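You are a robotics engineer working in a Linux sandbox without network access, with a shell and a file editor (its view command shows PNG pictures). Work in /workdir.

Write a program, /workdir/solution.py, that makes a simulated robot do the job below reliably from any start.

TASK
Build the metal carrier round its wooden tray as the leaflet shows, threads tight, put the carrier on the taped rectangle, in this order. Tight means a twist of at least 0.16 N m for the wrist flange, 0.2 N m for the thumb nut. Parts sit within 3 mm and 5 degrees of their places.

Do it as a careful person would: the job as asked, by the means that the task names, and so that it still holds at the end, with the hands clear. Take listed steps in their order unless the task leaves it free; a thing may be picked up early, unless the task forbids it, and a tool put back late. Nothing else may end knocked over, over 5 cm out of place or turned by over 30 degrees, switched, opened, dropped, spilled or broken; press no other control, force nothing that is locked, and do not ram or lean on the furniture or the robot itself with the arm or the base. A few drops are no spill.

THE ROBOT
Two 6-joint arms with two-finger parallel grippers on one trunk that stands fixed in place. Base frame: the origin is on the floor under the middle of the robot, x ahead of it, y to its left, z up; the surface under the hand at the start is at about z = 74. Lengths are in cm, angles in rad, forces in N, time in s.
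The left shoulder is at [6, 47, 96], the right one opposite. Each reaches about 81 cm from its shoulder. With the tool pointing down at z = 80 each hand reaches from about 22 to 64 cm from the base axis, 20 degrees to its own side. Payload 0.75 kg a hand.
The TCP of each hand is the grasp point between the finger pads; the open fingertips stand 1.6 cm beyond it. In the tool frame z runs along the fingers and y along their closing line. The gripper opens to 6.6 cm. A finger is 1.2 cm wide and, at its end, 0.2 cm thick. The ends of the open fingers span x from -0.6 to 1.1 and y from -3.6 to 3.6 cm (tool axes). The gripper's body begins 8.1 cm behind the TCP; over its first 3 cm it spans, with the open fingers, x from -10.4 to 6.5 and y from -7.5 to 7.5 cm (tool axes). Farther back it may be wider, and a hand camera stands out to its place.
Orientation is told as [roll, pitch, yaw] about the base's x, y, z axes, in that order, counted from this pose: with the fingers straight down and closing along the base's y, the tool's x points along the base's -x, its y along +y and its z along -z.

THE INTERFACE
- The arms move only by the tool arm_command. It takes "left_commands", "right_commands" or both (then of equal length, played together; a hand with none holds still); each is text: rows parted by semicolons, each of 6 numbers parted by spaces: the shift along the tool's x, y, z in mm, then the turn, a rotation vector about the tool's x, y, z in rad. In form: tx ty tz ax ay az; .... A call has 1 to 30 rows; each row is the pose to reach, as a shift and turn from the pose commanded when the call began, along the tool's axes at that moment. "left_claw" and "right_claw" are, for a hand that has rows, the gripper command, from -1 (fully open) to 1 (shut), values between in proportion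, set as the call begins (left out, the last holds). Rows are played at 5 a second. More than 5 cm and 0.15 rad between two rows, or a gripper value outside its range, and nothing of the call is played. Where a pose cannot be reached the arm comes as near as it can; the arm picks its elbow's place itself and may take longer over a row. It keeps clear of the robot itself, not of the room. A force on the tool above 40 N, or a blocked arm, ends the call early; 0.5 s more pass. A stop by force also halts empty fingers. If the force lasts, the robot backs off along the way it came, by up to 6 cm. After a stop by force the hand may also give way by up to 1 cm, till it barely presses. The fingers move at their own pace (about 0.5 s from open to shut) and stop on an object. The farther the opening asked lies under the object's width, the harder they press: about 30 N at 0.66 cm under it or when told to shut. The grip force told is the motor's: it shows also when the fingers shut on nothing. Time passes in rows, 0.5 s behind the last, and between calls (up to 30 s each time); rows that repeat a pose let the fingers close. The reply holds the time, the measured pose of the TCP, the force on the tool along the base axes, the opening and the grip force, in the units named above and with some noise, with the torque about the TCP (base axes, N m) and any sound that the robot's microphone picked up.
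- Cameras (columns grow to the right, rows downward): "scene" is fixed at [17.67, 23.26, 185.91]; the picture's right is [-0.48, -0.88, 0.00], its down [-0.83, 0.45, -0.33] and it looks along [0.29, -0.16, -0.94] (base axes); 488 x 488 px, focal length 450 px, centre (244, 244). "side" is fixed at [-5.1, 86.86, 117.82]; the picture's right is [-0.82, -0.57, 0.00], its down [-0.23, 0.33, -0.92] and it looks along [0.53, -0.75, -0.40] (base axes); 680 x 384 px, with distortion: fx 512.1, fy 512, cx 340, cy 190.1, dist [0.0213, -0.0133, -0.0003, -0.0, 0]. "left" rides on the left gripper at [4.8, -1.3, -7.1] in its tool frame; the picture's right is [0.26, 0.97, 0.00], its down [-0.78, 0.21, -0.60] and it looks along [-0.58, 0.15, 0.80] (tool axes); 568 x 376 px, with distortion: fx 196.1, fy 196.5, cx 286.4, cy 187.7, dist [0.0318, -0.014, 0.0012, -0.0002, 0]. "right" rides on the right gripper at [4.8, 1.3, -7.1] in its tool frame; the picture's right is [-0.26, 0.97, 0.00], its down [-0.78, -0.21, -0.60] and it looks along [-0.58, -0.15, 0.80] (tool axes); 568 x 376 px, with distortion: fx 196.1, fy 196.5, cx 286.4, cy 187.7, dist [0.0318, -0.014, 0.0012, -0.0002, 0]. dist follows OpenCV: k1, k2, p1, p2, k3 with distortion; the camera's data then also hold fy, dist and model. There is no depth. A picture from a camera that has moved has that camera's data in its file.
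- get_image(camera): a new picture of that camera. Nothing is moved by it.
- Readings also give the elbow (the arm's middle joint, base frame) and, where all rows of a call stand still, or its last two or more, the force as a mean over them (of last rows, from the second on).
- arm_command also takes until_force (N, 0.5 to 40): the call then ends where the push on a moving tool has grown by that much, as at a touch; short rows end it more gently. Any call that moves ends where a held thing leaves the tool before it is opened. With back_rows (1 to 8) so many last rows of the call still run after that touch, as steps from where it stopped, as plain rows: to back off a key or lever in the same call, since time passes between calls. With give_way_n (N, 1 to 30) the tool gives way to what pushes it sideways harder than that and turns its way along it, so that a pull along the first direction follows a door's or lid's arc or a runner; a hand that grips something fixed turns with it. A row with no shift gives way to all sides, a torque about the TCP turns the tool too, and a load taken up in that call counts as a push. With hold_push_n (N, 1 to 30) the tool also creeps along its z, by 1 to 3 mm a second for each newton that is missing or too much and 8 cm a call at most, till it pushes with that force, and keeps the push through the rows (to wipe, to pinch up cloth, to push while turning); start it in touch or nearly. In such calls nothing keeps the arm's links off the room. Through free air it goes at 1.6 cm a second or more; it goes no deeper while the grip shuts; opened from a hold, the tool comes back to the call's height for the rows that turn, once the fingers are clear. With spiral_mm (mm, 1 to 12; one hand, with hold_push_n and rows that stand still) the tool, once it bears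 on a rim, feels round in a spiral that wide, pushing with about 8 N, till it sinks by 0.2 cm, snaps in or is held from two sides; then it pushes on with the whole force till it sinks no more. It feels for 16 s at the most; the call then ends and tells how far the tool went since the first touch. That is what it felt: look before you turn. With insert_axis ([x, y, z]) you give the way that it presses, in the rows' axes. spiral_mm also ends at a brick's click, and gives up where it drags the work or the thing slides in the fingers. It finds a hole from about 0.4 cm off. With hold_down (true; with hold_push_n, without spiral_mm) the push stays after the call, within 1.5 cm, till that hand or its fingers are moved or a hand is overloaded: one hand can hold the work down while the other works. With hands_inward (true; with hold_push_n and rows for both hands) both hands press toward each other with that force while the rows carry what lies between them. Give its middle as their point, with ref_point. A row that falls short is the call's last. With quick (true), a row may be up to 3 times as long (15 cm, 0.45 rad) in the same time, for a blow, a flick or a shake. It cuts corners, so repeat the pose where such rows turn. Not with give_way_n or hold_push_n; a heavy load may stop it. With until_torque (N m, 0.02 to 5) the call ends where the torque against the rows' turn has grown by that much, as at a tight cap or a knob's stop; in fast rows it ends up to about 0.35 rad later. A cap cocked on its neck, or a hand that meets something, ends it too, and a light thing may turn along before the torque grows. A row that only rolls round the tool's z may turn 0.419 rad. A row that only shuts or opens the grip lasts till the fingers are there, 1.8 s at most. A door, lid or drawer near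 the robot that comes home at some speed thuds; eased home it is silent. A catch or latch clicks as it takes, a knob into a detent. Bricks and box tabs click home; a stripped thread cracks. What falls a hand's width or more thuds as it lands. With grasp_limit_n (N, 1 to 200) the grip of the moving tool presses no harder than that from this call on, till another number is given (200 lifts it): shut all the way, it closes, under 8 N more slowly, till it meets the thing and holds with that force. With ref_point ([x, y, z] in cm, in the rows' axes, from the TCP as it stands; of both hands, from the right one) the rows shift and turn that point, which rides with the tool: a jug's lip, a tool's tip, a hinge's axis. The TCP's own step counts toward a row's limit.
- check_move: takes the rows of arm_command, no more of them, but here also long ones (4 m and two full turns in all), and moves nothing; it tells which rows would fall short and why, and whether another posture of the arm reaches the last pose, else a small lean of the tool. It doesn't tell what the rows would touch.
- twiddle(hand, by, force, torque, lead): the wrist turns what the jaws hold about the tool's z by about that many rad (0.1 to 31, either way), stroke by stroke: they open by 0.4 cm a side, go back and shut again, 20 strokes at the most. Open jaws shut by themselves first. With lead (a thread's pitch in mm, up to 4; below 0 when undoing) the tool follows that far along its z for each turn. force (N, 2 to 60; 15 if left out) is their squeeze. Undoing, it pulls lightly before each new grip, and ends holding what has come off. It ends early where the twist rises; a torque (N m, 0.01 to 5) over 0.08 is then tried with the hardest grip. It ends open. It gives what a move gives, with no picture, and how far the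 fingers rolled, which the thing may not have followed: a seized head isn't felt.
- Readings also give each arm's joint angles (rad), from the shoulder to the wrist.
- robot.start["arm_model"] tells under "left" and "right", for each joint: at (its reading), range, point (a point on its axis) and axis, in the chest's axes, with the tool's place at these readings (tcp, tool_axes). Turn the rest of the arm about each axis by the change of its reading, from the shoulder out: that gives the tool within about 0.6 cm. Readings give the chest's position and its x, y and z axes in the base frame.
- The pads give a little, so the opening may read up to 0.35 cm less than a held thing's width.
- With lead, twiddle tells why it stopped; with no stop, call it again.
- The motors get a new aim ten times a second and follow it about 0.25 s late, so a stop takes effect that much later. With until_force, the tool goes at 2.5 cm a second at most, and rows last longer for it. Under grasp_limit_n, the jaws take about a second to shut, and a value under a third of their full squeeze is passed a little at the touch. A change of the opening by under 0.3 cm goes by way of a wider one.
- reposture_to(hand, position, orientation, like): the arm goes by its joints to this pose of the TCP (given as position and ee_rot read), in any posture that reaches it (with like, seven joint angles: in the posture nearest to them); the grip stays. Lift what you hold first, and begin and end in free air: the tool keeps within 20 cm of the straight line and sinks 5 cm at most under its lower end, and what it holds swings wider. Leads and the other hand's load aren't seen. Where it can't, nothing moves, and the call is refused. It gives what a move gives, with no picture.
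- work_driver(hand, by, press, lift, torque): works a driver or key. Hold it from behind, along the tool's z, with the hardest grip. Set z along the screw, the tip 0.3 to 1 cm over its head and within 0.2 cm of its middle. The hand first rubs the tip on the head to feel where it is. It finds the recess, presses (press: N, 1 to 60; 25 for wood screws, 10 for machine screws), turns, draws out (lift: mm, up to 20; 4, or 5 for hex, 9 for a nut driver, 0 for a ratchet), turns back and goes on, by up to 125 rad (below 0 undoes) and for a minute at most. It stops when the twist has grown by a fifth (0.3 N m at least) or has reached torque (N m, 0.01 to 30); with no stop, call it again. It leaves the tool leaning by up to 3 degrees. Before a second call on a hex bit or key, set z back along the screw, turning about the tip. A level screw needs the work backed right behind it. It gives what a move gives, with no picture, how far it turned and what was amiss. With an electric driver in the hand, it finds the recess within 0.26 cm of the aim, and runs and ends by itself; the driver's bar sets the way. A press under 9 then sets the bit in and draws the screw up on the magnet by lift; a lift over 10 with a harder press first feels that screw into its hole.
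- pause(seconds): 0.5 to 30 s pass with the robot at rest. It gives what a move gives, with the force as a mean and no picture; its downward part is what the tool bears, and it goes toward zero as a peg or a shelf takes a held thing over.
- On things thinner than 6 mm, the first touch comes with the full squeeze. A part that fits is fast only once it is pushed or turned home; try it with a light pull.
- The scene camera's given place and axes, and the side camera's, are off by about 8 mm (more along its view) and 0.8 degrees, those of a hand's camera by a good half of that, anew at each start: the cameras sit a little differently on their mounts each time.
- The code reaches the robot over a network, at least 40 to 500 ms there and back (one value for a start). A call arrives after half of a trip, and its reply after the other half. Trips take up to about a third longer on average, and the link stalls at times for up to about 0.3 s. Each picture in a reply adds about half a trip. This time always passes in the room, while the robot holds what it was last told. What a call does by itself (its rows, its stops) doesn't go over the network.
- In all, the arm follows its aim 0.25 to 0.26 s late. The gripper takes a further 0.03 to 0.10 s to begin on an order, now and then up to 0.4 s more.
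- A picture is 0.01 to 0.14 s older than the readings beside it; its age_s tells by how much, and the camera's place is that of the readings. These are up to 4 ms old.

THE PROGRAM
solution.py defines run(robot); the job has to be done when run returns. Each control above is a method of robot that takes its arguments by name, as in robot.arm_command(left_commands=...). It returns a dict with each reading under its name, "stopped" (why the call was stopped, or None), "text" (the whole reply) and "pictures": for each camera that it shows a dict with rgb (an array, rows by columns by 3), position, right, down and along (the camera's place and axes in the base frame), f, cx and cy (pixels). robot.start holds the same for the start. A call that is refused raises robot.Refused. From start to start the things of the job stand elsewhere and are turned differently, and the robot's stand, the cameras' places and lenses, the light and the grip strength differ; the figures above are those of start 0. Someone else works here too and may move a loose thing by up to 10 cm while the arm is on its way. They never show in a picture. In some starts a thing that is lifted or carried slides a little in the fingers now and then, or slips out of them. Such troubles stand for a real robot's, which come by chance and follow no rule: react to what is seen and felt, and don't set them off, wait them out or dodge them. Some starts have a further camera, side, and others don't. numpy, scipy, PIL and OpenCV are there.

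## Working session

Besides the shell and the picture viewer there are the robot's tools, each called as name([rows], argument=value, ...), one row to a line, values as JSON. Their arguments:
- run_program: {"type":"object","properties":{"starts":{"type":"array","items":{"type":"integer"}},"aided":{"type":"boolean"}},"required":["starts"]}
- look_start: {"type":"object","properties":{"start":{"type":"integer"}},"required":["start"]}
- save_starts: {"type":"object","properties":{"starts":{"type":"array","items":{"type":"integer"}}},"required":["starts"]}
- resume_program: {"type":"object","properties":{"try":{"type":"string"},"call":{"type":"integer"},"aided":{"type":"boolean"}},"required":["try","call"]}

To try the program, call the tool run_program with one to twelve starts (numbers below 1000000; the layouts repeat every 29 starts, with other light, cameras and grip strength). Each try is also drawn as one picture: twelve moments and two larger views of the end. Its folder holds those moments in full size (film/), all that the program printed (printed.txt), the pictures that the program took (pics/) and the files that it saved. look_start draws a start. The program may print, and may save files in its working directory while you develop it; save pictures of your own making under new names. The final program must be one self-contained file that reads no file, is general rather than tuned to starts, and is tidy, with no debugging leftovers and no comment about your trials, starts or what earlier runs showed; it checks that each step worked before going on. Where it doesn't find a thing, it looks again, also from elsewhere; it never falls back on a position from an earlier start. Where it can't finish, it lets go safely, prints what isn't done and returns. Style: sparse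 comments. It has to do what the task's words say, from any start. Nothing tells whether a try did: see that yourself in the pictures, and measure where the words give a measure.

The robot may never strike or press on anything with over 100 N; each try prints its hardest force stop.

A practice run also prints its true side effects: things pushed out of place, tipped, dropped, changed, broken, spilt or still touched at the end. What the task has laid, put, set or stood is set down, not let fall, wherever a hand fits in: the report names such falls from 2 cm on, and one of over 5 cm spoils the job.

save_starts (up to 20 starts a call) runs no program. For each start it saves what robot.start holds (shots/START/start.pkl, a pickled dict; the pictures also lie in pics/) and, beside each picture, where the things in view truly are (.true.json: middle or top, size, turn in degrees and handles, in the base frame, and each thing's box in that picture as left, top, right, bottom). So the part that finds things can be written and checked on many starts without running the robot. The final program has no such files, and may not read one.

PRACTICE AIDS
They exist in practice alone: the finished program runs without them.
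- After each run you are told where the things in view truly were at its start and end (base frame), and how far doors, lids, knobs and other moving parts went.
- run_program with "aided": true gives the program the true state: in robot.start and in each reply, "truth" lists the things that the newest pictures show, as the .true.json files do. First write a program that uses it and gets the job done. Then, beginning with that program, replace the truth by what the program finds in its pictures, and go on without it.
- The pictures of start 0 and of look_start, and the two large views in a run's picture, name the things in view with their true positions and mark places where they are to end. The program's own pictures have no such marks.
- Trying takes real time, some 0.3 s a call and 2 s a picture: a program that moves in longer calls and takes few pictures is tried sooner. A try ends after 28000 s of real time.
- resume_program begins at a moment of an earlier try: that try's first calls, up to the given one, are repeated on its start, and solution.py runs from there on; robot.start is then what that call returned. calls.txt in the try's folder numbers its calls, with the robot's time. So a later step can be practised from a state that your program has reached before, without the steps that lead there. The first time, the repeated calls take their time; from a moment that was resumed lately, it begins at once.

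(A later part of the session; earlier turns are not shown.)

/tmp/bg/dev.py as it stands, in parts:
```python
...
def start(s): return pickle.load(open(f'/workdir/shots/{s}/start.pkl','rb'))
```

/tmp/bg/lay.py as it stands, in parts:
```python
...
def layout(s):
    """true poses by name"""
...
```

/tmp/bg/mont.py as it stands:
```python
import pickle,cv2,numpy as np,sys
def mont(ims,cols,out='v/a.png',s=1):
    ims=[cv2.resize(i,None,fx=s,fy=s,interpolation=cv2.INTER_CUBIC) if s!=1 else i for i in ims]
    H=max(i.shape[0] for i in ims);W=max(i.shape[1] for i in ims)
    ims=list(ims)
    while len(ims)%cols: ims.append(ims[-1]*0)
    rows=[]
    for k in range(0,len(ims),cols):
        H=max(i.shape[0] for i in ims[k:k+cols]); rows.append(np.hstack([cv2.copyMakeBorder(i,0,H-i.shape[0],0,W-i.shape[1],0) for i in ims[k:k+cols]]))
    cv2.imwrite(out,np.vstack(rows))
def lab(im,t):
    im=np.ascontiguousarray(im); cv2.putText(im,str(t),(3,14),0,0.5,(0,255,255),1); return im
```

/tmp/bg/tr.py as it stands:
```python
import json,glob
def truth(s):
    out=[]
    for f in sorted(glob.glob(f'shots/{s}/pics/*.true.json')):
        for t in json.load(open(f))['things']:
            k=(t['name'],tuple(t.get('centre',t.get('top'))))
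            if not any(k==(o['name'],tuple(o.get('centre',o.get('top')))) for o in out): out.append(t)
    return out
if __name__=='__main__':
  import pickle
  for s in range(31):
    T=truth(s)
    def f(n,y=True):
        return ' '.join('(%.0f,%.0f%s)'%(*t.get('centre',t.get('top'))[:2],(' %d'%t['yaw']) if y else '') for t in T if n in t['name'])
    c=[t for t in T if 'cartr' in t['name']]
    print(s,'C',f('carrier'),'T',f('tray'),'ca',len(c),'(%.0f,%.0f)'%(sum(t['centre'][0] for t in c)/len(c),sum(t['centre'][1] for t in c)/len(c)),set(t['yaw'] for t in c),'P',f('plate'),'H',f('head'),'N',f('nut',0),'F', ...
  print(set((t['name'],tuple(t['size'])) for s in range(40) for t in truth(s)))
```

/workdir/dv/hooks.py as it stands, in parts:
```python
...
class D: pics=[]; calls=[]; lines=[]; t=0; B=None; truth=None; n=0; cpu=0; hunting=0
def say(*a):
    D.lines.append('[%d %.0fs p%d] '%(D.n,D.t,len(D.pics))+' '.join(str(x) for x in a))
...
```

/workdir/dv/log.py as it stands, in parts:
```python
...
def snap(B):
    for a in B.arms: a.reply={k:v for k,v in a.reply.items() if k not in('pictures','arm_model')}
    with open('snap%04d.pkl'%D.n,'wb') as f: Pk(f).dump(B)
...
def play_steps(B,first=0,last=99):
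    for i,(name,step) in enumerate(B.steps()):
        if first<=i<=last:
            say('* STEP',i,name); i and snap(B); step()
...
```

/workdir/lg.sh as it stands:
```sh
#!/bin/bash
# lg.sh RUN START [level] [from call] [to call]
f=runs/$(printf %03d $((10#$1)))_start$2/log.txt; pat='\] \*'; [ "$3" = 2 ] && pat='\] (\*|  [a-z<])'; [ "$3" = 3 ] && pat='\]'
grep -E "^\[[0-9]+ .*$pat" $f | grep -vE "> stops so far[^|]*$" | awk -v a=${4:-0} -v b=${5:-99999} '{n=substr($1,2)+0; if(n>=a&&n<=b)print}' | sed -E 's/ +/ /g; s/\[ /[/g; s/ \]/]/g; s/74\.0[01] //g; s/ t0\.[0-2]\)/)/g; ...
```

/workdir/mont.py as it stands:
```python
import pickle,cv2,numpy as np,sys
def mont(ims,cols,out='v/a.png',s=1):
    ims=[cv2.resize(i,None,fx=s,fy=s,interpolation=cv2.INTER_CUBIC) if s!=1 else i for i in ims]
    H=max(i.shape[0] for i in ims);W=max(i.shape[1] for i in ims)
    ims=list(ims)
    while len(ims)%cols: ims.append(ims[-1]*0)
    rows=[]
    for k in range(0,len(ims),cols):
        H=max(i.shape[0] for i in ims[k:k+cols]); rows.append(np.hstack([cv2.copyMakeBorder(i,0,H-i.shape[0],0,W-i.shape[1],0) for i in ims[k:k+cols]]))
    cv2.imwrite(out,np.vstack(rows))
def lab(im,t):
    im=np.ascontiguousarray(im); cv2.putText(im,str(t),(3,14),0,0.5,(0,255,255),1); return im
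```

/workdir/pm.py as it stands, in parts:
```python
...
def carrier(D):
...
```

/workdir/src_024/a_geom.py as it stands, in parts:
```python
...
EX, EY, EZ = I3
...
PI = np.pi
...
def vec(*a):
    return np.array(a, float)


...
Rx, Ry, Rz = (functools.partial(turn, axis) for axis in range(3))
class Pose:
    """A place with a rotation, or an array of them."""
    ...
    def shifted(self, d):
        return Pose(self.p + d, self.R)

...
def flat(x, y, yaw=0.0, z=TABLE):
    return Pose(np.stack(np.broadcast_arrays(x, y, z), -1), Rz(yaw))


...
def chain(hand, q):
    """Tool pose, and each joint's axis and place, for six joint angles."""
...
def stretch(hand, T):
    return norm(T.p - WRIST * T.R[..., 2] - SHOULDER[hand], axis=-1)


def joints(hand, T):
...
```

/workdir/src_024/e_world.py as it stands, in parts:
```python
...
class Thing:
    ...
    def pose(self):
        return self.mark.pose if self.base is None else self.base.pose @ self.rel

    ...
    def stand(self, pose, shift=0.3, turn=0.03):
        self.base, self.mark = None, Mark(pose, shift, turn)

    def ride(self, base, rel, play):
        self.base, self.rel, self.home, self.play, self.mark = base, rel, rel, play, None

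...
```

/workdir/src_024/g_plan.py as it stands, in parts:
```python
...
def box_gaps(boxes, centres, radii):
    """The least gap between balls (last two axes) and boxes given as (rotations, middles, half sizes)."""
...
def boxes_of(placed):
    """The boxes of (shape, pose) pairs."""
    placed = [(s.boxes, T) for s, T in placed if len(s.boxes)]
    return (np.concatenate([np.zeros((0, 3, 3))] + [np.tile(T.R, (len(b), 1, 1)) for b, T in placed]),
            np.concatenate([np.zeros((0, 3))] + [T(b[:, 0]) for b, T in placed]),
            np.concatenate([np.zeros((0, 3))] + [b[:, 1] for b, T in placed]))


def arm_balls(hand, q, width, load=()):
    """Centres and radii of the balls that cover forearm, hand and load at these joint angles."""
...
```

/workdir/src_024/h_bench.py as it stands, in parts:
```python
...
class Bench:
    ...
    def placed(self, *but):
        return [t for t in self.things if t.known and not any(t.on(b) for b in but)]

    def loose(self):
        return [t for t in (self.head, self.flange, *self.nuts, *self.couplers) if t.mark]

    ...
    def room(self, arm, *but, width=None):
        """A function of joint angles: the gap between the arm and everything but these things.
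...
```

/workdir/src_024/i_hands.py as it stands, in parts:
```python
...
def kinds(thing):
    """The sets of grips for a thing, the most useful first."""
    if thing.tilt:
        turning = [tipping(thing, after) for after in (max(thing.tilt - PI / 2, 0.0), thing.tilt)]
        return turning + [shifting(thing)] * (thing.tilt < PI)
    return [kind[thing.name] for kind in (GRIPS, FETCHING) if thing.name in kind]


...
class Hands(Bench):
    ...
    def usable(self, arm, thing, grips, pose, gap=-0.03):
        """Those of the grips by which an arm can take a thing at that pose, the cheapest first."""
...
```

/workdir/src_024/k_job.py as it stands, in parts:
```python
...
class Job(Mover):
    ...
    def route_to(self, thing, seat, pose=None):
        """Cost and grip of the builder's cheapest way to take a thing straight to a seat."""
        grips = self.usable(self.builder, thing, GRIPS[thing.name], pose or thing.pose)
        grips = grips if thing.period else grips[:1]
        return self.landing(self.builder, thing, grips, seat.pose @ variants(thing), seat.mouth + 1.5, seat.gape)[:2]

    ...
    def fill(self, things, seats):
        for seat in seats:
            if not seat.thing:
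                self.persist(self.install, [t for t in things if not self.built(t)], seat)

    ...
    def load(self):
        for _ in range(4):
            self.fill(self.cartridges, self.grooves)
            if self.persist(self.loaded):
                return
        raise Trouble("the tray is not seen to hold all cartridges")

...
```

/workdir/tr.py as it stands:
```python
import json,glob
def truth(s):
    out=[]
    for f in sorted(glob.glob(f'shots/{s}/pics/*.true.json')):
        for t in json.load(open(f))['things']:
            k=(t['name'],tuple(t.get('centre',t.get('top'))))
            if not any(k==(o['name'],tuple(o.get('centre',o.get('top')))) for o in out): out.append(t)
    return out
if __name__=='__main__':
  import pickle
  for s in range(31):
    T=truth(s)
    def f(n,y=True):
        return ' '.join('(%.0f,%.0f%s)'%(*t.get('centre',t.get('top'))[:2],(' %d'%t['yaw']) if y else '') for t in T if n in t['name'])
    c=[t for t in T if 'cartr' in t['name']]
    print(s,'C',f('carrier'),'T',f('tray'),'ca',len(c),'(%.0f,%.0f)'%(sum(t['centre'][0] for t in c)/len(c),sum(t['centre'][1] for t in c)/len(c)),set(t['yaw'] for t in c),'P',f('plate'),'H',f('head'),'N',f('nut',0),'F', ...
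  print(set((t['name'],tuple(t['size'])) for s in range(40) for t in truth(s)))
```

View /workdir/v/a.png

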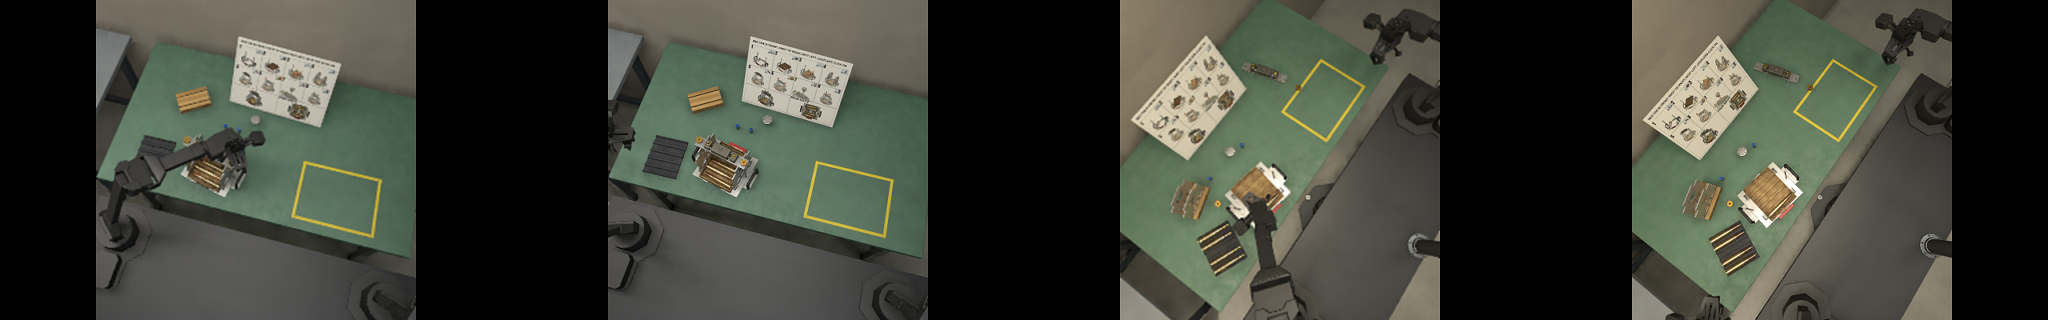

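```bash
cd /workdir; cat lay.py | head -30; cat > q_.py <<'E'
from dev import *
from lay import layout
def world(s):
    st=start(s%29); L=layout(s%29)
    class R: start=st; Refused=ValueError
    B=Job(R()); rect=L['rectangle'][0]; x,y=rect.p[:2]
    e=.6; B.table=vec((x-15.3+e,y-31),(x+55.5,y-31),(x+55.5,y+97),(x-15.3+e,y+97)); cnt={}
    for t in B.things:
        if t.name in L:
            T=L[t.name][cnt.get(t.name,0)]; cnt[t.name]=cnt.get(t.name,0)+1
            if t.name=='pad' and T.R[1,0]>0: T=T@Pose(R=Rz(PI))
            t.stand(T)
    B.leaflet.stand(flat(x+36,y+30,0)); return B
def seat(t,s): t.ride(s.base,s.rel,s.play); s.thing=t
if __name__=='__main__':
    B=world(104); B.carrier.stand(flat(43.2,23.9,np.radians(76))@Pose((0,.7,0))); seat(B.tray,B.tray_seat)
    for ts,ss in ((B.cartridges,B.grooves),(B.plates,B.slots),([B.head],[B.head_seat]),(B.nuts,B.rods)):
        for t,s in zip(ts,ss): seat(t,s)
    print(B.flange.pose.p,[c.pose.p for c in B.couplers])
    j=json.load(open('runs/024_start104/pics/811_left.json')); a=B.left
    T=Pose(j['position'],np.array([j['right'],j['down'],j['along']]).T)@a.mount.inv
    print('tool',T.p,T.R[:,2],T.R[:,0],'stretch',stretch('left',T))
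    for dz in (0,1,2,2.9):
        q=joints('left',T.shifted(-dz*EZ)); c,r=arm_balls('left',q,5.6); bx=boxes_of([(t.shape,t.pose) for t in B.placed(B.flange)])
        g=np.array([box_gaps(bx,c[i][None,None],r[i])[0] for i in range(len(r))]); k=np.argsort(g)[:3]
        print(dz,q,[(int(i-len(r)),c[i].round(1),round(g[i],1)) for i in k],'elbow',chain('left',q)[2][2],'wrist',chain('left',q)[2][3])
    for arm in B.arms:
        for kind in kinds(B.flange):
            u=B.usable(arm,B.flange,kind,B.flange.pose); print(arm.name,[(round(g.cost,1),round(np.degrees(np.arcsin(g.held.R[2,0]))),round(np.degrees((B.flange.pose@g.pose).yaw)),round(B.room(arm,B.flange,width=5.6)(joints(arm.name,B.flange.pose@g.pose)[None])[0],1)) for g in u[:10]])
E
python q_.py
```

```text
from dev import *
from tr import truth
import ba
def layout(s):
    """true poses by name"""
    T=truth(s); L={}
    def g(n): return [t for t in T if n in t['name']]
    L['carrier']=[tpose(t) for t in g('carrier')]; L['tray']=[tpose(t) for t in g('tray')]; L['head']=[tpose(t) for t in g('head')]
    L['nut']=[tpose(t) for t in g('nut')]; L['flange']=[tpose(t) for t in g('flange')]; L['coupler']=[tpose(t) for t in g('coupler')]
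    L['rectangle']=[tpose(t) for t in g('rectangle')]
    c=np.array([t['centre'] for t in g('cartridge')]); 
    if len(c)==5:
        d=c[-1]-c[0]; L['pad']=[flat(*c.mean(0)[:2],np.arctan2(d[1],d[0])+PI/2)]
    p=g('plate')
    if len(p)==2: L['rack']=[flat(*np.mean([t['centre'] for t in p],0)[:2],np.radians(p[0]['yaw']))]
    return L
COL=dict(carrier=(160,160,160),tray=(60,140,200),head=(0,0,0),nut=(0,160,255),flange=(200,0,200),coupler=(255,0,0),pad=(70,70,70),rack=(30,80,120))
K=2.6
def uv(p): return np.stack([(72-p[...,1])*K,(92-p[...,0])*K],-1)
def panel(rect,items,label=''):
    im=np.full((int(90*K),int(150*K),3),255,np.uint8)
    if rect is not None:
        x,y=rect.p[:2]; cv2.fillPoly(im,[uv(vec((x-15.5,y-31),(x+55.5,y-31),(x+55.5,y+97),(x-15.5,y+97))).astype(np.int32)],(215,240,215))
        cv2.polylines(im,[uv(rect(oblong(16.5,12.5,0))).astype(np.int32)],True,(0,200,220),2)
    for s in SHOULDER.values():
        for r in (52,68): cv2.circle(im,tuple(uv(s).astype(int)),int(r*K),(150,150,255) if r==52 else (220,200,200),1,cv2.LINE_AA)
    for n,T in items: put(im,n,T)
    cv2.putText(im,str(label),(3,16),0,.55,(0,0,0),1,cv2.LINE_AA)
    return im
def put(im,n,T,col=None,fill=True):
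[66.9 12.3 74. ] [array([61.1, 18.1, 74. ]), array([61.3, 24.1, 74. ])]
tool [66.457 12.92  80.085] [ 0.676 -0.168 -0.717] [ 0.7   -0.156  0.697] stretch 56.1231011309949
0 [ 0.579  1.021  0.969 -0.534  0.467 -2.394] [(-3, array([44.9, 21.5, 98.7]), np.float64(2.0)), (-14, array([52.3, 15. , 82.3]), np.float64(2.4)), (-15, array([52.9, 17.4, 82.3]), np.float64(3.4))] elbow [ 30.009  31.292 106.61 ] wrist [52.945 16.285 94.415]
1 [ 0.579  1.04   0.966 -0.551  0.453 -2.375] [(-3, array([45. , 21.5, 97.8]), np.float64(1.3)), (-14, array([52.3, 15. , 81.3]), np.float64(2.4)), (-15, array([52.9, 17.4, 81.3]), np.float64(2.5))] elbow [ 30.177  31.182 106.051] wrist [52.945 16.285 93.415]
2 [ 0.579  1.06   0.961 -0.568  0.44  -2.356] [(-3, array([45. , 21.5, 97. ]), np.float64(0.7)), (-15, array([52.9, 17.4, 80.3]), np.float64(1.7)), (-14, array([52.3, 15. , 80.3]), np.float64(1.7))] elbow [ 30.341  31.074 105.466] wrist [52.945 16.285 92.415]
2.9 [ 0.579  1.079  0.955 -0.583  0.429 -2.339] [(-3, array([45.1, 21.4, 96.2]), np.float64(0.2)), (-15, array([52.9, 17.4, 79.4]), np.float64(1.0)), (-14, array([52.3, 15. , 79.4]), np.float64(1.0))] elbow [ 30.486  30.979 104.918] wrist [52.945 16.285 91.515]
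left []
left [(np.float64(2.7), 41, -45, np.float64(1.7)), (np.float64(2.7), 41, -15, np.float64(0.9)), (np.float64(2.7), 45, -15, np.float64(0.3)), (np.float64(2.7), 45, -45, np.float64(1.0)), (np.float64(2.8), -40, 150, np.float64(1.9)), (np.float64(2.9), 48, -45, np.float64(0.4)), (np.float64(3.0), -48, 135, np.float64(0.9)), (np.float64(3.0), -48, 165, np.float64(0.2)), (np.float64(3.2), -48, 150, np.float64(0.3)), (np.float64(3.4), -51, 135, np.float64(0.3))]
right []
right []
```

```bash
cd /workdir; tail -n 32 runs/024_start107/calls.txt | awk '{printf "%s %s %s;",$1,$2,substr($4,1,1)}'; echo; cat > p_.py <<'E'
import cv2,glob,json,numpy as np
from mont import *
fs=sorted(glob.glob('runs/024_start107/pics/*.png'))[-9:]
mont([lab(cv2.imread(f)[:376,60:520],f[-12:-4]) for f in fs],3,'v/a.png')
E
python p_.py; cat > r_.py <<'E'
from q_ import *
from tr import truth
print([(t['centre'],t['yaw']) for t in truth(20) if 'cartridge' in t['name']])
B=world(107); B.carrier.stand(flat(40.7,19.2,np.radians(-100))@Pose((0,.7,0))); seat(B.tray,B.tray_seat)
B.nuts.sort(key=lambda t:-t.pose.p[1]); print([t.pose.p for t in B.loose()]); B.nuts[0].stand(flat(52.6,32,0))
for flip in (0,PI):
    for t in B.cartridges: t.ride(B.pad,t.home@Pose(R=Rz(flip)),t.play)
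    print([(t.pose.p[:2].round(1),round(np.degrees(t.pose.yaw))) for t in B.cartridges])
    print(np.array([[B.route_to(t,s)[0] for t in B.cartridges] for s in B.grooves]))
E
python r_.py
```

```text
121 244.2 g;122 245.9 a;123 247.4 a;124 249.3 a;125 255.2 a;126 255.4 g;127 257.0 a;128 258.7 a;129 259.8 a;130 260.9 a;131 262.6 a;132 265.4 a;133 265.6 g;134 271.1 a;135 271.3 g;136 273.5 a;137 273.7 g;138 275.5 a;139 275.7 g;140 277.5 a;141 277.7 g;142 279.3 a;143 280.4 a;144 282.3 a;145 284.0 a;146 285.7 a;147 285.9 g;148 287.4 a;149 289.0 a;150 291.1 a;151 291.4 g;152 303.1 a;
[([34.2, 47.9, 75.4], -21.0), ([37.3, 46.6, 75.4], -21.0), ([40.4, 45.2, 75.4], -21.0), ([43.5, 43.8, 75.4], -21.0), ([46.6, 42.4, 75.4], -21.0)]
[array([ 72.5, -28.6,  74. ]), array([61.6, 11.3, 74. ]), array([28.5,  6.6, 74. ]), array([ 55. , -31.1,  74. ]), array([61.9, 25.7, 74. ]), array([59.6,  6.1, 74. ])]
[(array([34.2, 47.9]), -114), (array([37.3, 46.6]), -114), (array([40.4, 45.2]), -114), (array([43.5, 43.8]), -114), (array([46.6, 42.4]), -114)]
[[0.053 0.005 0.    0.    0.   ]
 [0.065 0.008 0.    0.    0.   ]
 [0.271 0.262 0.259 0.256 0.251]
 [0.065 0.008 0.    0.    0.   ]
 [0.053 0.005 0.    0.    0.   ]]
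[(array([34.2, 47.9]), 66), (array([37.3, 46.6]), 66), (array([40.4, 45.2]), 66), (array([43.5, 43.8]), 66), (array([46.6, 42.4]), 66)]
[[0.097 0.021 0.    0.    0.   ]
 [0.13  0.036 0.    0.    0.   ]
 [0.232 0.223 0.22  0.217 0.214]
 [0.13  0.036 0.    0.    0.   ]
 [0.097 0.021 0.    0.    0.   ]]
```

View /workdir/v/a.png

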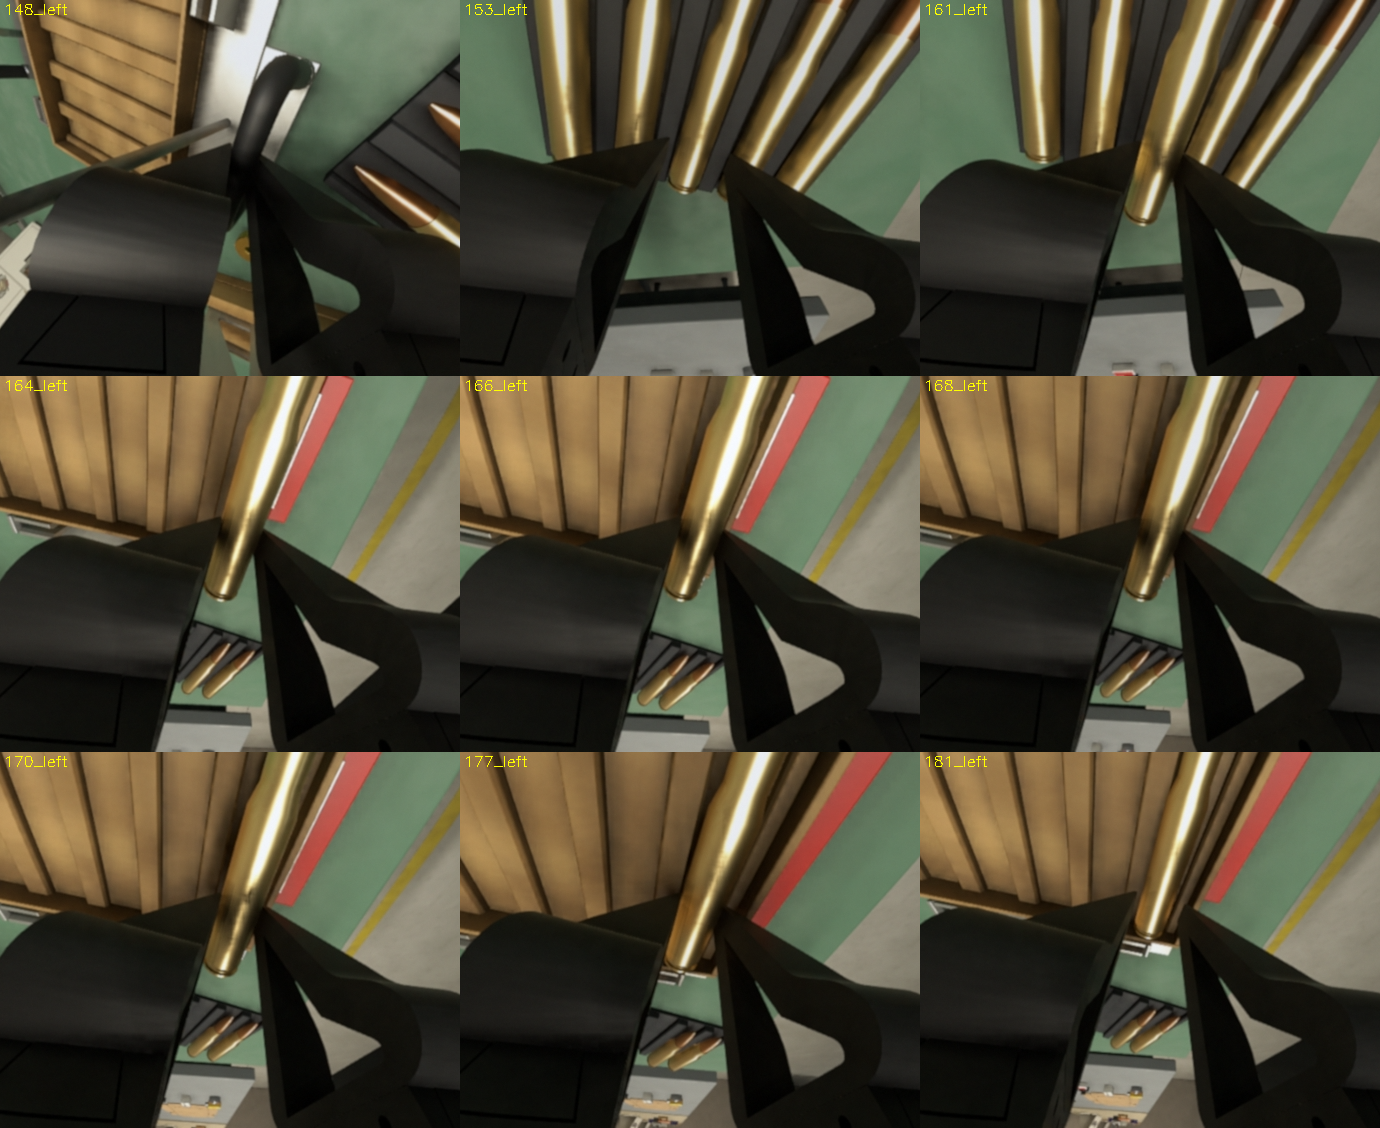

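```bash
cd /workdir; grep -n "def cartridge_shape" -A22 src/c_parts.py | cut -d- -f2-; grep -n "^PITCH\|^IN_GROOVE\|^SLIDING\|^ASTRAY\|IN_GROOVE =\|SLIDING =" src/*.py; sed -n '/^class Thing/,/^def /p' src/e_world.py; cat > r_.py <<'E'
from q_ import *
B=world(107); B.carrier.stand(flat(40.7,19.2,np.radians(-100))@Pose((0,.7,0))); seat(B.tray,B.tray_seat)
B.nuts[0].stand(flat(52.6,32,0)); c=B.cartridges[2]; s=B.grooves[0]; seat(c,s)
for dy in (0,.1,.2,.3,.4,.5):
    out=[]
    for dz,roll,yaw in ((0,0,0),(.3,0,0),(0,.4,0),(0,.8,0),(.3,.8,0),(0,0,.05)):
        c.rel=s.rel@Pose((0,dy,dz),Rz(yaw)@Rx(roll)); out.append(B.route_to(B.cartridges[1],B.grooves[1])[0])
    print(dy,np.array(out))
E
python r_.py
```

```text
55:def cartridge_shape():
    S = Shape()
    S.cone((-6.8, 0, 0), (-6.68, 0, 0), 1.0, ends=(1.5, 0.5))
    S.cone((-6.25, 0, 0), (0.72, 0, 0), 1.04, 0.93, ends=(1, 0))
    S.cone((0.72, 0, 0), (1.6, 0, 0), 0.93, 0.7)
    S.cone((1.6, 0, 0), (3.04, 0, 0), 0.7, ends=(0, 1.5))
    S.cone((3.04, 0, 0), (4.3, 0, 0), 0.65, 0.6)
    S.cone((4.3, 0, 0), (5.5, 0, 0), 0.6, 0.47)
    S.cone((5.5, 0, 0), (6.8, 0, 0), 0.47, 0.05, w=2)
    S.bulk((-6.8, 2), (-1, 1), (-1, 1))
    S.bulk((2, 6.8), (-0.6, 0.6), (-0.6, 0.6))
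    S.paint(grid((-6, -4, -2, 0, 2, 4, 5), (-0.45, 0.45), [0.3]), WARM)
    return S


def pad_shape(x=7.22, y=8.5, z=1.02, floor=0.3, rib=0.54):
    S = Shape()
    S.block((-x, x), (-y, y), (0, floor))
    S.bulk((-x, x), (-y, y), (0, floor))
    for middle in PITCH * np.arange(-2.5, 3):
        S.block((-x, x), np.clip((middle - rib, middle + rib), -y, y), (floor, z), 0.6)
    S.paint(grid((-5.5, 0, 5.5), PITCH * np.arange(-1.5, 2), [z]), DARK, 1)
    S.paint(grid((-6, -2, 2, 6), (-7.5, -3.4, 0, 3.4, 7.5), [z]), OTHER, 1)
src/c_parts.py:4:PITCH, NIPPLE = 3.4, 5.5
src/h_bench.py:6:IN_GROOVE = spread(0.12, 0.1, 0.03, 0.001, 0.008, 0.018)
src/h_bench.py:7:SLIDING, ASTRAY = spread(0.5, 0, 0.5, 0, 0.1, 0), spread(0.2, 0.2, 0.3, 0.03, 0.03, 0.03)
class Thing:
    """A part. It stands on the table at its mark, or rides on its base (a hand or another thing) at rel.

    Home is where it ought to ride, and play the covariance of rel about that. A round part may also lie on its side,
    at that tilt, or upside down.
    """

    def __init__(self, name, shape, period, weight, side):
        self.name, self.shape, self.period, self.weight = name, shape, period, weight
        self.upright, self.tilt, self.side = shape, 0.0, side
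        self.base = self.rel = self.home = self.mark = self.play = self.last = self.origin = None
        self.radius = norm(np.abs(shape.boxes).sum(1), axis=1).max() if len(shape.boxes) else 0.0

    @property
    def stack(self):
        """The things that it rides on, from the bottom up, and itself."""
        return (self.base.stack if isinstance(self.base, Thing) else []) + [self]

    @property
    def known(self):
        return bool(self.stack[0].mark or self.stack[0].base)

    @property
    def pose(self):
        return self.mark.pose if self.base is None else self.base.pose @ self.rel

    def put(self, pose):
        if self.base is None:
            self.mark.pose = pose
        else:
            self.rel = self.base.pose.inv @ pose

    def stand(self, pose, shift=0.3, turn=0.03):
        self.base, self.mark = None, Mark(pose, shift, turn)

    def ride(self, base, rel, play):
        self.base, self.rel, self.home, self.play, self.mark = base, rel, rel, play, None

    def tip(self, tilt):
        if self.side:
            self.tilt, self.shape, self.period = tilt, tipped(self.upright, tilt)[1], 2 * PI * (0 < tilt < PI)

    def lose(self):
        self.last = self.pose.p
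        self.base = self.mark = None

    def on(self, other):
        return other in self.stack or self.stack[0].base is other


class Eye:
    """The scene camera, with what is known of its errors: x[6:] nudges it."""
    DOUBT = vec(*[1e-3] * 6, 1.0, 1.0, 1.8, 0.012, 0.012, 0.012)

    def __init__(self, name, mount):
        self.name, self.mount, self.x, self.cov = name, mount, np.zeros(12), spread(*self.DOUBT)

    def angles_of(self, view):
        return np.zeros(6)

    def camera(self, q):
        """The camera's pose, and how each error nudges it."""
        return self.mount.nudged(self.x[6:]), np.c_[np.zeros((6, 6)), np.eye(6)]


class Sighting:
    """What one picture says of a mark, or of the fingers where there is none."""

    def __init__(self, view, mark, fit):
        self.eye, self.q, self.mark, self.share = view.eye, view.q, mark, fit.share
        self.rel, self.weight = fit.verdict()

    def terms(self):
        """The miss, and its slopes by the eye's errors and by the mark's pose."""
        cam, J = self.eye.camera(self.q)
        if self.mark is None:
            pose, J[:, :6] = chain(self.eye.name, self.q + self.eye.x[:6])[0], 0
        else:
            pose = self.mark.pose
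        into = both(cam.R.T)
        return (cam.inv @ pose).minus(self.rel), -into @ lever(pose.p - cam.p) @ J, into


def adjust(eyes, sightings, rounds=2):
0 [0.008 0.008 0.008 0.008 0.008 0.008]
0.1 [0.008 0.008 0.008 0.008 0.008 0.008]
0.2 [0.008 0.008 0.008 0.008 0.008 0.008]
0.3 [0.008 0.008 0.008 0.008 0.008 0.008]
0.4 [0.008 0.008 0.008 0.008 0.008 0.008]
0.5 [0.008 0.008 0.008 0.008 0.008 0.008]
```

```bash
cd /workdir; sed -n '44,53p;475,538p' src/h_bench.py; cat > dv/e13.py <<'E'
def tr(name): return []
def rec(B,trouble,f=Job.recover):
    D.cpu+=1
    if D.cpu>3: say('* TROUBLE',trouble); raise RuntimeError('stop')
    f(B,trouble)
Job.recover=rec
def main(robot):
    B=Job(robot); D.B=B
    try: play_steps(B,0,4); B.fill(B.cartridges,B.grooves[:2])
    finally: snap(B)
E
python build.py e13
```

```text
    def placed(self, *but):
        return [t for t in self.things if t.known and not any(t.on(b) for b in but)]

    def loose(self):
        return [t for t in (self.head, self.flange, *self.nuts, *self.couplers) if t.mark]

    def stray(self, thing):
        return thing in self.cartridges and thing.play is ASTRAY

    @contextlib.contextmanager
    def approach(self, point, near, far, arms, slant=0.3, rate=lambda sights: 4 * (1 - unit(sights)[:, 2])):
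        """Brings the camera of one of the arms to where it sees a point well; rate judges the lines of sight."""
        for more, arm in itertools.product((0, 10), arms):
            poses = self.vantages(arm, point, near + more, far + more, int(16000 * slant ** 2), slant)
            poses = poses[np.isfinite(arm.strain(poses))]
            eyes = poses(arm.mount.p)
            cost = self.way(arm, poses) + rate(eyes - point)
            screens = [(t.shape, t.pose) for t in self.placed() if t.radius > 5 and 2 < norm((t.pose.p - point)[:2]) < 30]
            for shape, pose in screens + [(hand_shape(OPEN), self.other(arm).pose)] * bool(self.holding(self.other(arm))):
                cost += 6 * shape.hides(pose.inv(point + 3 * EZ), pose.inv(eyes), 0.3)
            k = self.best(arm, poses, cost, self.margin(arm) + 0.5)
            if k is not None:
                self.travel(arm, poses[k])
                return arm
        return None

    def look(self, point, near=16, far=26):
        """A picture of a point from the hand that gets there more easily, or None."""
        arms = sorted(self.arms, key=lambda a: norm(point - SHOULDER[a.name]) + 10 * (a in self.parked))
        arm = self.approach(point, near, far, [a for a in arms if not self.holding(a)])
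        return arm and self.picture(arm)

    def confirm(self, thing, ease=0.0):
        """A close view that shows a thing where it is thought to be, or None. It also shows how a fallen part lies."""
        for _ in range(3 + 2 * self.stray(thing)):
            at, tilt = thing.pose.p, thing.tilt
            view = self.look(at + EZ, 14 + thing.radius, 22 + thing.radius)
            if not view or not (self.hunt(view, thing, ease, at) if thing.side and thing.mark or self.stray(thing) else
                                self.spot(view, thing, least=0.25, whole=True)):
                thing.tip(tilt)
            elif norm(thing.pose.p - at) < (1 if self.stray(thing) else 3):
                return view
        return None

    def dismiss(self, thing):
        """What was taken for the thing is something else."""
        self.mistakes.append((thing, thing.pose.p))
        thing.base = thing.mark = None

    def search(self, thing):
        """Views that may show a thing: round its last places, from the scene camera, then all over the table."""
        for at in 2 * [at for at in (thing.last, thing.origin and thing.origin.p) if at is not None]:
            yield self.look(np.r_[at[:2] + rng.normal(size=2), TABLE], 24, 34)
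        for turn in range(2):
            for arm in self.arms:
                self.park(arm, turn)
            yield self.picture(self.scene)
        for x, y in grid((46, 28, 64), (0, 26, 52, -26, -52)):
            yield self.look(vec(x, y, TABLE), 28, 38)

    def find(self, thing):
        for ease in (0.0, 0.15):
            self.mistakes = [m for m in self.mistakes if not (ease and thing.side)]
            for view in filter(None, self.search(thing)):
                if self.hunt(view, thing, ease):
                    again = self.confirm(thing, ease)
                    if again and thing.base:
                        with contextlib.suppress(Unseen):
                            self.measure([view, again], thing)
                        thing.home = thing.rel
                    if again:
                        return
                    self.dismiss(thing)
        raise Lost(f"the {thing.name} is nowhere to be seen")
3185 lines
```

run_program(starts=[107])

```text
start 107: the program ran to its end; ended at 369 s after 191 calls; force stops 0; side effects: none; picture: runs/025_start107/film.png
truly, at the start (base frame, cm): carrier middle [43.3, -3.5, 82.9], turned -87.0 degrees; short wooden tray middle [39.5, 24.4, 75.1], turned -99.0 degrees; inert cartridge middle [34.2, 47.9, 75.4], turned -21.0 degrees; inert cartridge middle [37.3, 46.6, 75.4], turned -21.0 degrees; inert cartridge middle [40.4, 45.2, 75.4], turned -21.0 degrees; inert cartridge middle [43.5, 43.8, 75.4], turned -21.0 degrees; inert cartridge middle [46.6, 42.4, 75.4], turned -21.0 degrees; pierced side plate middle [59.3, 36.1, 82.5], turned 17.0 degrees; pierced side plate middle [64.1, 37.5, 82.5], turned 17.0 degrees; air cylinder head middle [72.5, -28.6, 76.3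], turned 15.0 degrees; thumb nut middle [28.5, 6.6, 74.7], turned 24.0 degrees; thumb nut middle [55.0, -31.1, 74.7], turned 146.0 degrees; wrist flange middle [61.6, 11.3, 75.8], turned -103.0 degrees; blue air coupler middle [61.9, 25.7, 75.4], turned 107.0 degrees; blue air coupler middle [59.6, 6.1, 75.4], turned -148.0 degrees; taped rectangle top [42.5, -33.5, 74.0], turned -90.0 degrees
truly, at the end (base frame, cm): carrier middle [40.5, 19.6, 82.9], turned -101.0 degrees; short wooden tray middle [41.2, 19.4, 75.5], turned 80.0 degrees; inert cartridge middle [34.2, 47.9, 75.4], turned -21.0 degrees; inert cartridge middle [37.3, 46.6, 75.4], turned -21.0 degrees; inert cartridge middle [34.7, 20.5, 75.7], turned -7.0 degrees; inert cartridge middle [37.8, 19.9, 75.7], turned 173.0 degrees; inert cartridge middle [46.6, 42.4, 75.4], turned -21.0 degrees; pierced side plate middle [59.3, 36.1, 82.5], turned 17.0 degrees; pierced side plate middle [64.1, 37.5, 82.5], turned 17.0 degrees; air cylinder head middle [72.5, -28.6, 76.3], turned 15.0 degrees; thumb nut middle [52.4, 32.1, 74.7], turned -127.0 degrees; thumb nut middle [55.0, -31.1, 74.7], turned 146.0 degrees; wrist flange middle [61.6, 11.3, 75.8], turned -103.0 degrees; blue air coupler middle [61.9, 25.7, 75.4], turned 107.0 degrees; blue air coupler middle [59.6, 6.1, 75.4], turned -148.0 degrees; taped rectangle top [42.5, -33.5, 74.0], turned -90.0 degrees
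[191 369s p66] real 573 cpu 41
```

```bash
cd /workdir; W=170 ./lg.sh 25 107 3 130 175 | cut -c1-170 | grep -v settle | head -60; ls runs/025_start107/*.pkl; diff <(awk '{print $1,$4}' runs/024_start107/calls.txt) <(awk '{print $1,$4}' runs/025_start107/calls.txt) | head -8
```

```text
[134 270s p49] 48 left cartridge sh0.90 ti0.90 pa0.46 off0.8 d [0.02 0.01 0.02] [-0.1 0. 0.7]
[134 270s p49] 48 left cartridge sh0.90 ti0.90 pa0.46 off1.4 d [0.02 0.01 0.62] [-0.1 0.1 0.7]
[134 270s p49] taken w1.82 F[-1. -1. -9.] inhand [-0.03 0.01 0.2] T?
[136 275s p50] 49 left carrier sh0.93 ti0.94 pa0.06 off1.0 d [0. 0.02 -0.04] [-0.1 0.1 0.]
[136 275s p50] 49 left tray sh0.76 ti0.92 pa0.33 off1.6 d [-0.08 -0.25 -0.02] [-0. 0.1 0.4]
[136 275s p50] 49 left cartridge sh0.92 ti0.93 pa0.45 off1.4 d [0.02 0.11 0.15] [-2.4 0.5 0.4]
[136 275s p50] 49 left cartridge sh0.93 ti0.93 pa0.45 off1.5 d [0.03 0.14 0.79] [-3. 0.7 0.5]
[136 275s p50] sight cartridge [-0.45 -0.02 4.08|-0.0 -1.5 -0.1] w1.82 F[3. -2. 5.] T?
[138 278s p51] 50 left carrier sh0.95 ti1.00 pa0.05 off1.0 d [0.02 0.01 0.06] [0. -0.1 -0.2]
[138 278s p51] 50 left tray sh0.77 ti1.00 pa0.30 off1.4 d [0.05 -0.01 -0.09] [0.1 0.1 0.3]
[138 278s p51] 50 left cartridge sh0.94 ti0.94 pa0.45 off0.7 d [0.01 0.02 0.1] [-1.1 0.2 0.4]
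[138 278s p51] 50 left cartridge sh0.95 ti0.93 pa0.45 off1.3 d [0.02 0.03 0.71] [-1.4 0.3 0.4]
[138 278s p51] sight cartridge [-0.04 -0.09 2.82|0.0 -1.0 0.2] w1.82 F[-7. 6. 3.] T?
[138 278s p51] aligned [-0.04 -0.09 2.82|0.0 -1.0 0.2]
[141 283s p51] dipped [-0.09 -0.10 1.37|-0.0 -0.0 -0.1] w1.82 F[2. -2. 5.] T?
[143 286s p51] lower True calls 2 [0.04 0.14 0.21|0.0 -0.1 0.1] w1.82 F[-4. 4. 7.] T?
[144 286s p52] 51 left carrier sh0.95 ti1.00 pa0.04 off0.4 d [-0.04 0.07 0.01] [-0. -0. -0.1]
[144 286s p52] 51 left tray sh0.67 ti1.00 pa0.24 off1.2 d [0.06 0.05 -0.07] [0.1 -0.1 0.4]
[144 286s p52] 51 left cartridge sh0.87 ti1.00 pa0.42 off2.0 d [-0.01 -0.06 0.44] [-2.6 0.5 -0.]
[144 286s p52] 51 left cartridge sh0.89 ti1.00 pa0.43 off1.8 d [-0.01 -0.05 1.06] [-3.9 0.8 0.4]
[144 286s p52] sight cartridge [0.18 0.14 0.59|-0.0 -2.4 -0.2] w1.82 F[-4. 4. 7.] T?
[147 296s p52] watch 1 dist 24 [0.59 -0.57 0.58]
[149 296s p54] 52 right carrier sh0.85 ti0.98 pa0.47 off1.5 d [0.24 -0.04 0.09] [0.1 -0. 0.2]
[149 296s p54] 52 right tray sh0.84 ti0.86 pa0.82 off2.0 d [0.06 -0.04 -0.16] [-0.1 0.1 -0.1]
[149 296s p54] 52 right cartridge sh0.83 ti0.87 pa0.72 off2.4 d [-0.08 -0.02 -0.39] [4.4 -0.8 -0.7]
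[149 296s p54] 52 right cartridge sh0.78 ti0.85 pa0.71 off1.3 d [0.08 0.13 -0.] [5.8 -1.2 -0.]
[149 296s p54] 53 left carrier sh0.95 ti1.00 pa0.06 off1.1 d [-0.15 -0.01 -0.02] [0. -0.1 -0.4]
[149 296s p54] 53 left tray sh0.76 ti0.92 pa0.33 off0.6 d [-0. 0.05 0.04] [0. 0. 0.1]
[149 296s p54] 53 left cartridge sh0.91 ti0.91 pa0.45 off1.3 d [0.08 0.07 -0.08] [-1.2 0.2 0.5]
[149 296s p54] 53 left cartridge sh0.91 ti0.93 pa0.45 off1.2 d [0.09 0.11 0.53] [-1.7 0.3 0.6]
[149 296s p54] sight cartridge [0.23 0.28 2.93|0.0 1.4 -0.7] w1.82 F[0. -1. -10.] T?
[149 296s p54] aligned [0.23 0.28 2.93|0.0 1.4 -0.7]
[153 300s p56] 54 right carrier sh0.84 ti0.98 pa0.45 off1.0 d [0.16 0.05 0.06] [0. -0. 0.4]
[153 300s p56] 54 right tray sh0.85 ti0.87 pa0.83 off2.0 d [0.08 -0.04 -0.16] [-0.1 0.1 -0.1]
[153 300s p56] 54 right cartridge sh0.74 ti0.81 pa0.74 off0.7 d [0.05 0.05 -0.13] [0.7 -0.2 -0.1]
[153 300s p56] 54 right cartridge sh0.75 ti0.73 pa0.74 off1.3 d [0.19 0.17 0.27] [0.9 -0.2 0.2]
[153 300s p56] 55 left carrier sh0.97 ti1.00 pa0.06 off0.9 d [-0.11 -0.05 -0.01] [-0. -0.1 -0.4]
[153 300s p56] 55 left tray sh0.75 ti0.91 pa0.33 off0.7 d [-0.03 0.08 0.04] [0. -0. 0.1]
[153 300s p56] 55 left cartridge sh0.81 ti0.92 pa0.46 off0.5 d [-0.03 -0.02 0.06] [-0.6 0.1 0.1]
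[153 300s p56] 55 left cartridge sh0.80 ti0.91 pa0.45 off1.2 d [-0.03 -0.01 0.67] [-0.7 0.1 0.2]
[153 300s p56] sight cartridge [0.11 0.31 2.35|0.0 0.5 -0.2] w1.82 F[4. -2. -2.] T?
[153 300s p56] aligned [0.11 0.31 2.35|0.0 0.5 -0.2]
[155 304s p56] dipped [-0.14 -0.31 1.20|0.0 0.9 -0.3] w1.82 F[-5. 4. 2.] T?
[157 308s p56] lower True calls 2 [0.01 0.05 -0.08|-0.0 0.0 0.1] w1.82 F[3. -2. 12.] T?
[159 308s p58] 56 right carrier sh0.85 ti0.97 pa0.40 off0.7 d [0.13 0.05 0.03] [0. -0.1 0.3]
[159 308s p58] 56 right tray sh0.82 ti0.84 pa0.67 off1.7 d [0.03 -0.03 -0.11] [0.1 0.2 0.]
[159 308s p58] 56 right cartridge sh0.86 ti0.63 pa0.38 off1.9 d [-0.16 0.03 -0.19] [-0.9 0.2 0.1]
[159 308s p58] 56 right cartridge sh0.80 ti0.74 pa0.28 off0.5 d [-0.02 -0.18 -0.03] [1.7 -0.3 0.]
[159 308s p58] 57 left carrier sh0.96 ti1.00 pa0.05 off0.6 d [-0.05 -0.07 0.01] [-0.1 0. -0.2]
[159 308s p58] 57 left tray sh0.67 ti1.00 pa0.23 off1.2 d [-0.03 0.05 0.] [0.1 -0.2 0.2]
[159 308s p58] 57 left cartridge sh0.81 ti0.99 pa0.43 off2.4 d [0.15 -0.03 0.25] [1. -0.2 0.4]
[159 308s p58] 57 left cartridge sh0.41 ti1.00 pa0.31 off1.7 d [0.12 0.6 0.37] [-0.8 0.2 0.9]
[159 308s p58] sight cartridge [-0.01 0.02 -0.17|-0.0 0.8 0.2] w1.82 F[3. -2. 12.] T?
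[164 314s p60] 58 right carrier sh0.85 ti0.98 pa0.46 off0.6 d [-0.13 0.08 0.01] [0. -0. 0.3]
[164 314s p60] 58 right tray sh0.83 ti0.88 pa0.83 off2.0 d [-0.08 -0. -0.15] [-0.1 0.1 0.]
[164 314s p60] 58 right cartridge sh0.84 ti0.63 pa0.60 off0.6 d [-0.18 0.04 0.01] [0.2 -0. 0.3]
[164 314s p60] 59 left carrier sh0.93 ti1.00 pa0.07 off0.7 d [-0.13 0.01 0.03] [0. 0. -0.1]
[164 314s p60] 59 left tray sh0.77 ti0.93 pa0.38 off0.8 d [-0.05 0.06 0.01] [-0.1 -0.2 -0.]
[164 314s p60] 59 left cartridge sh0.90 ti0.97 pa0.69 off1.4 d [0.42 -0.12 0.05] [0.4 -0.1 0.1]
[164 314s p60] * installed cartridge [-0.05 0.16 -0.24|-0.0 1.2 0.5] T?
runs/025_start107/data.pkl
runs/025_start107/snap0056.pkl
runs/025_start107/snap0089.pkl
runs/025_start107/snap0191.pkl
64,65c64,65
< 64 get_image
< 65 arm_command
---
> 64 arm_command
> 65 get_image
69c69
< 69 get_image
```

```bash
cd /workdir; cat sn.py; grep -n "def tray_shape" -A22 src/c_parts.py | cut -d- -f2-; grep -n "def carrier_shape" -A34 src/c_parts.py | cut -d- -f2- | grep -i "bulk\|def"; sed -n '/^def reconcile/,/^$/p' src/e_world.py;  sed -n '/^def reconcile/,$p' src/e_world.py | head -50
```

```text
from dev import *
class _R: Refused=ValueError
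def load(run,s,n):
    class Un(pickle.Unpickler):
        def persistent_load(self,p): return _R() if p=='robot' else globals()[p]
    return Un(open('/workdir/runs/%03d_start%d/snap%04d.pkl'%(run,s,n),'rb')).load()
def nearest(B,arm,q=None,k=4):
    q=arm.angles if q is None else q
    balls=[np.c_[(arm.pose.inv@t.pose)(t.shape.balls()[:,:3]),t.shape.balls()[:,3]] for t in B.placed() if t.on(arm)]
    c,r=arm_balls(arm.name,q,arm.width,balls); tool=chain(arm.name,q)[0]; out=[]
    for t in B.placed(arm):
        if len(t.shape.boxes):
            g=box_gaps(boxes_of([(t.shape,t.pose)]),c[:,None],r[:,None]); i=g.argmin(); out.append((round(float(g[i]),2),t.name,np.round(tool.inv(c[i]),1),np.round(t.pose.inv(c[i]),1)))
    return sorted(out,key=lambda o:o[0])[:k]
37:def tray_shape(x=7.3, y=8.9, z=2.2, wall=0.31, floor=0.42, rib=0.98, rib_half=0.545, rib_x=6.85):
    S = Shape()
    S.block((-x, x), (-y, y), (0, floor), 0)
    S.bulk((-x, x), (-y, y), (0, floor))
    for outline in (oblong(x, y, z), oblong(x - wall, y - wall, z), oblong(x, y, 0)):
        S.loop(outline)
    for s in SIDES:
        for xs, ys in (((s * x, s * (x - wall)), (-y, y)), ((-x, x), (s * y, s * (y - wall)))):
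            S.block(xs, ys, (0, z), 0)
            S.bulk(xs, ys, (0, z))
        for middle in (0.5 * s * PITCH, 1.5 * s * PITCH):
            S.block((-rib_x, rib_x), (middle - rib_half, middle + rib_half), (floor, rib))
        S.block((-rib_x, rib_x), (s * (2.5 * PITCH - rib_half), s * (y - wall)), (floor, rib))
    S.paint(grid((-6, -2, 2, 6), (-7.6, -2.5, 2.5, 7.6), [1.5]), WARM, 2)
    S.paint(np.r_[grid((-9, 9), (-6, 0, 6), [0]), grid((-5, 0, 5), (-10.6, 10.6), [0])], GROUND, 0.7)
    return S


def cartridge_shape():
    S = Shape()
    S.cone((-6.8, 0, 0), (-6.68, 0, 0), 1.0, ends=(1.5, 0.5))
    S.cone((-6.25, 0, 0), (0.72, 0, 0), 1.04, 0.93, ends=(1, 0))
    S.cone((0.72, 0, 0), (1.6, 0, 0), 0.93, 0.7)
7:def carrier_shape(x=10.6, y=9.38, win_x=5.54, win_y=7.84, ear_x=13.6, ear_y=4.48, post=3.8, bar=0.56, rod=0.29,
    S.bulk((-x, x), (-10.8, y), (0, FRAME))
        S.bulk((-3, 3), (s * 9.1, s * 9.35), (0, stop))
        S.bulk((s * ROD - 0.3, s * ROD + 0.3), (-0.3, 0.3), (0, ROD_TOP))
        S.bulk((s * HANDLE - 0.5, s * HANDLE + 0.5), (-4.3, 4.3), (HANDLE_Z - 0.5, HANDLE_Z + 0.5))
            S.bulk((s * HANDLE - 0.6, s * HANDLE + 0.6), (t * 3.2, t * 4.4), (0, HANDLE_Z))
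            S.bulk((s * SLOT - cheek, s * SLOT + cheek), (t * 4.6, t * 7.1), (0, jaw))
def tray_shape(x=7.3, y=8.9, z=2.2, wall=0.31, floor=0.42, rib=0.98, rib_half=0.545, rib_x=6.85):
    S.bulk((-x, x), (-y, y), (0, floor))
def reconcile(things, views, fits):
    """Puts things where their plays and the (view, thing, fit) triples agree best, in the frame of the last view."""
    slot = {o: slice(6 * i, 6 * i + 6) for i, o in enumerate(things + views)}
    terms = []

def reconcile(things, views, fits):
    """Puts things where their plays and the (view, thing, fit) triples agree best, in the frame of the last view."""
    slot = {o: slice(6 * i, 6 * i + 6) for i, o in enumerate(things + views)}
    terms = []

    def term(miss, weight, *parts):
        J = np.zeros((6, 6 * len(slot)))
        for o, part in parts:
            J[:, slot[o]] = part
        terms.append((J, miss, weight))

    for view in views:
        term(np.zeros(6), spread(*[2.5] * 3, *[100] * 3) * (1e6 if view is views[-1] else 1), (view, np.eye(6)))
    for t in things:
        if t.base is None:
            term(np.zeros(6), spread(6, 6, 12, 300, 300, 120), (t, np.eye(6)))
        else:
            base = [(t.base, -lever(t.pose.p - t.base.pose.p))] * (t.base in things)
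            term(t.pose.minus(t.base.pose @ t.home), np.linalg.inv(turned(t.play, t.base.pose.R)), (t, np.eye(6)), *base)
    for view, t, fit in fits:
        cam, (rel, weight) = view.eye.camera(view.q)[0], fit.verdict()
        term(t.pose.minus(cam @ rel), turned(weight, cam.R), (t, np.eye(6)), (view, -lever(t.pose.p - cam.p)))
    step = -np.linalg.solve(sum(J.T @ W @ J for J, _, W in terms), sum(J.T @ W @ miss for J, miss, W in terms))
    for t, pose in [(t, t.pose.nudged(step[slot[t]])) for t in things]:
        t.put(pose)
        if isinstance(t.base, Arm):
            t.home = t.rel
```

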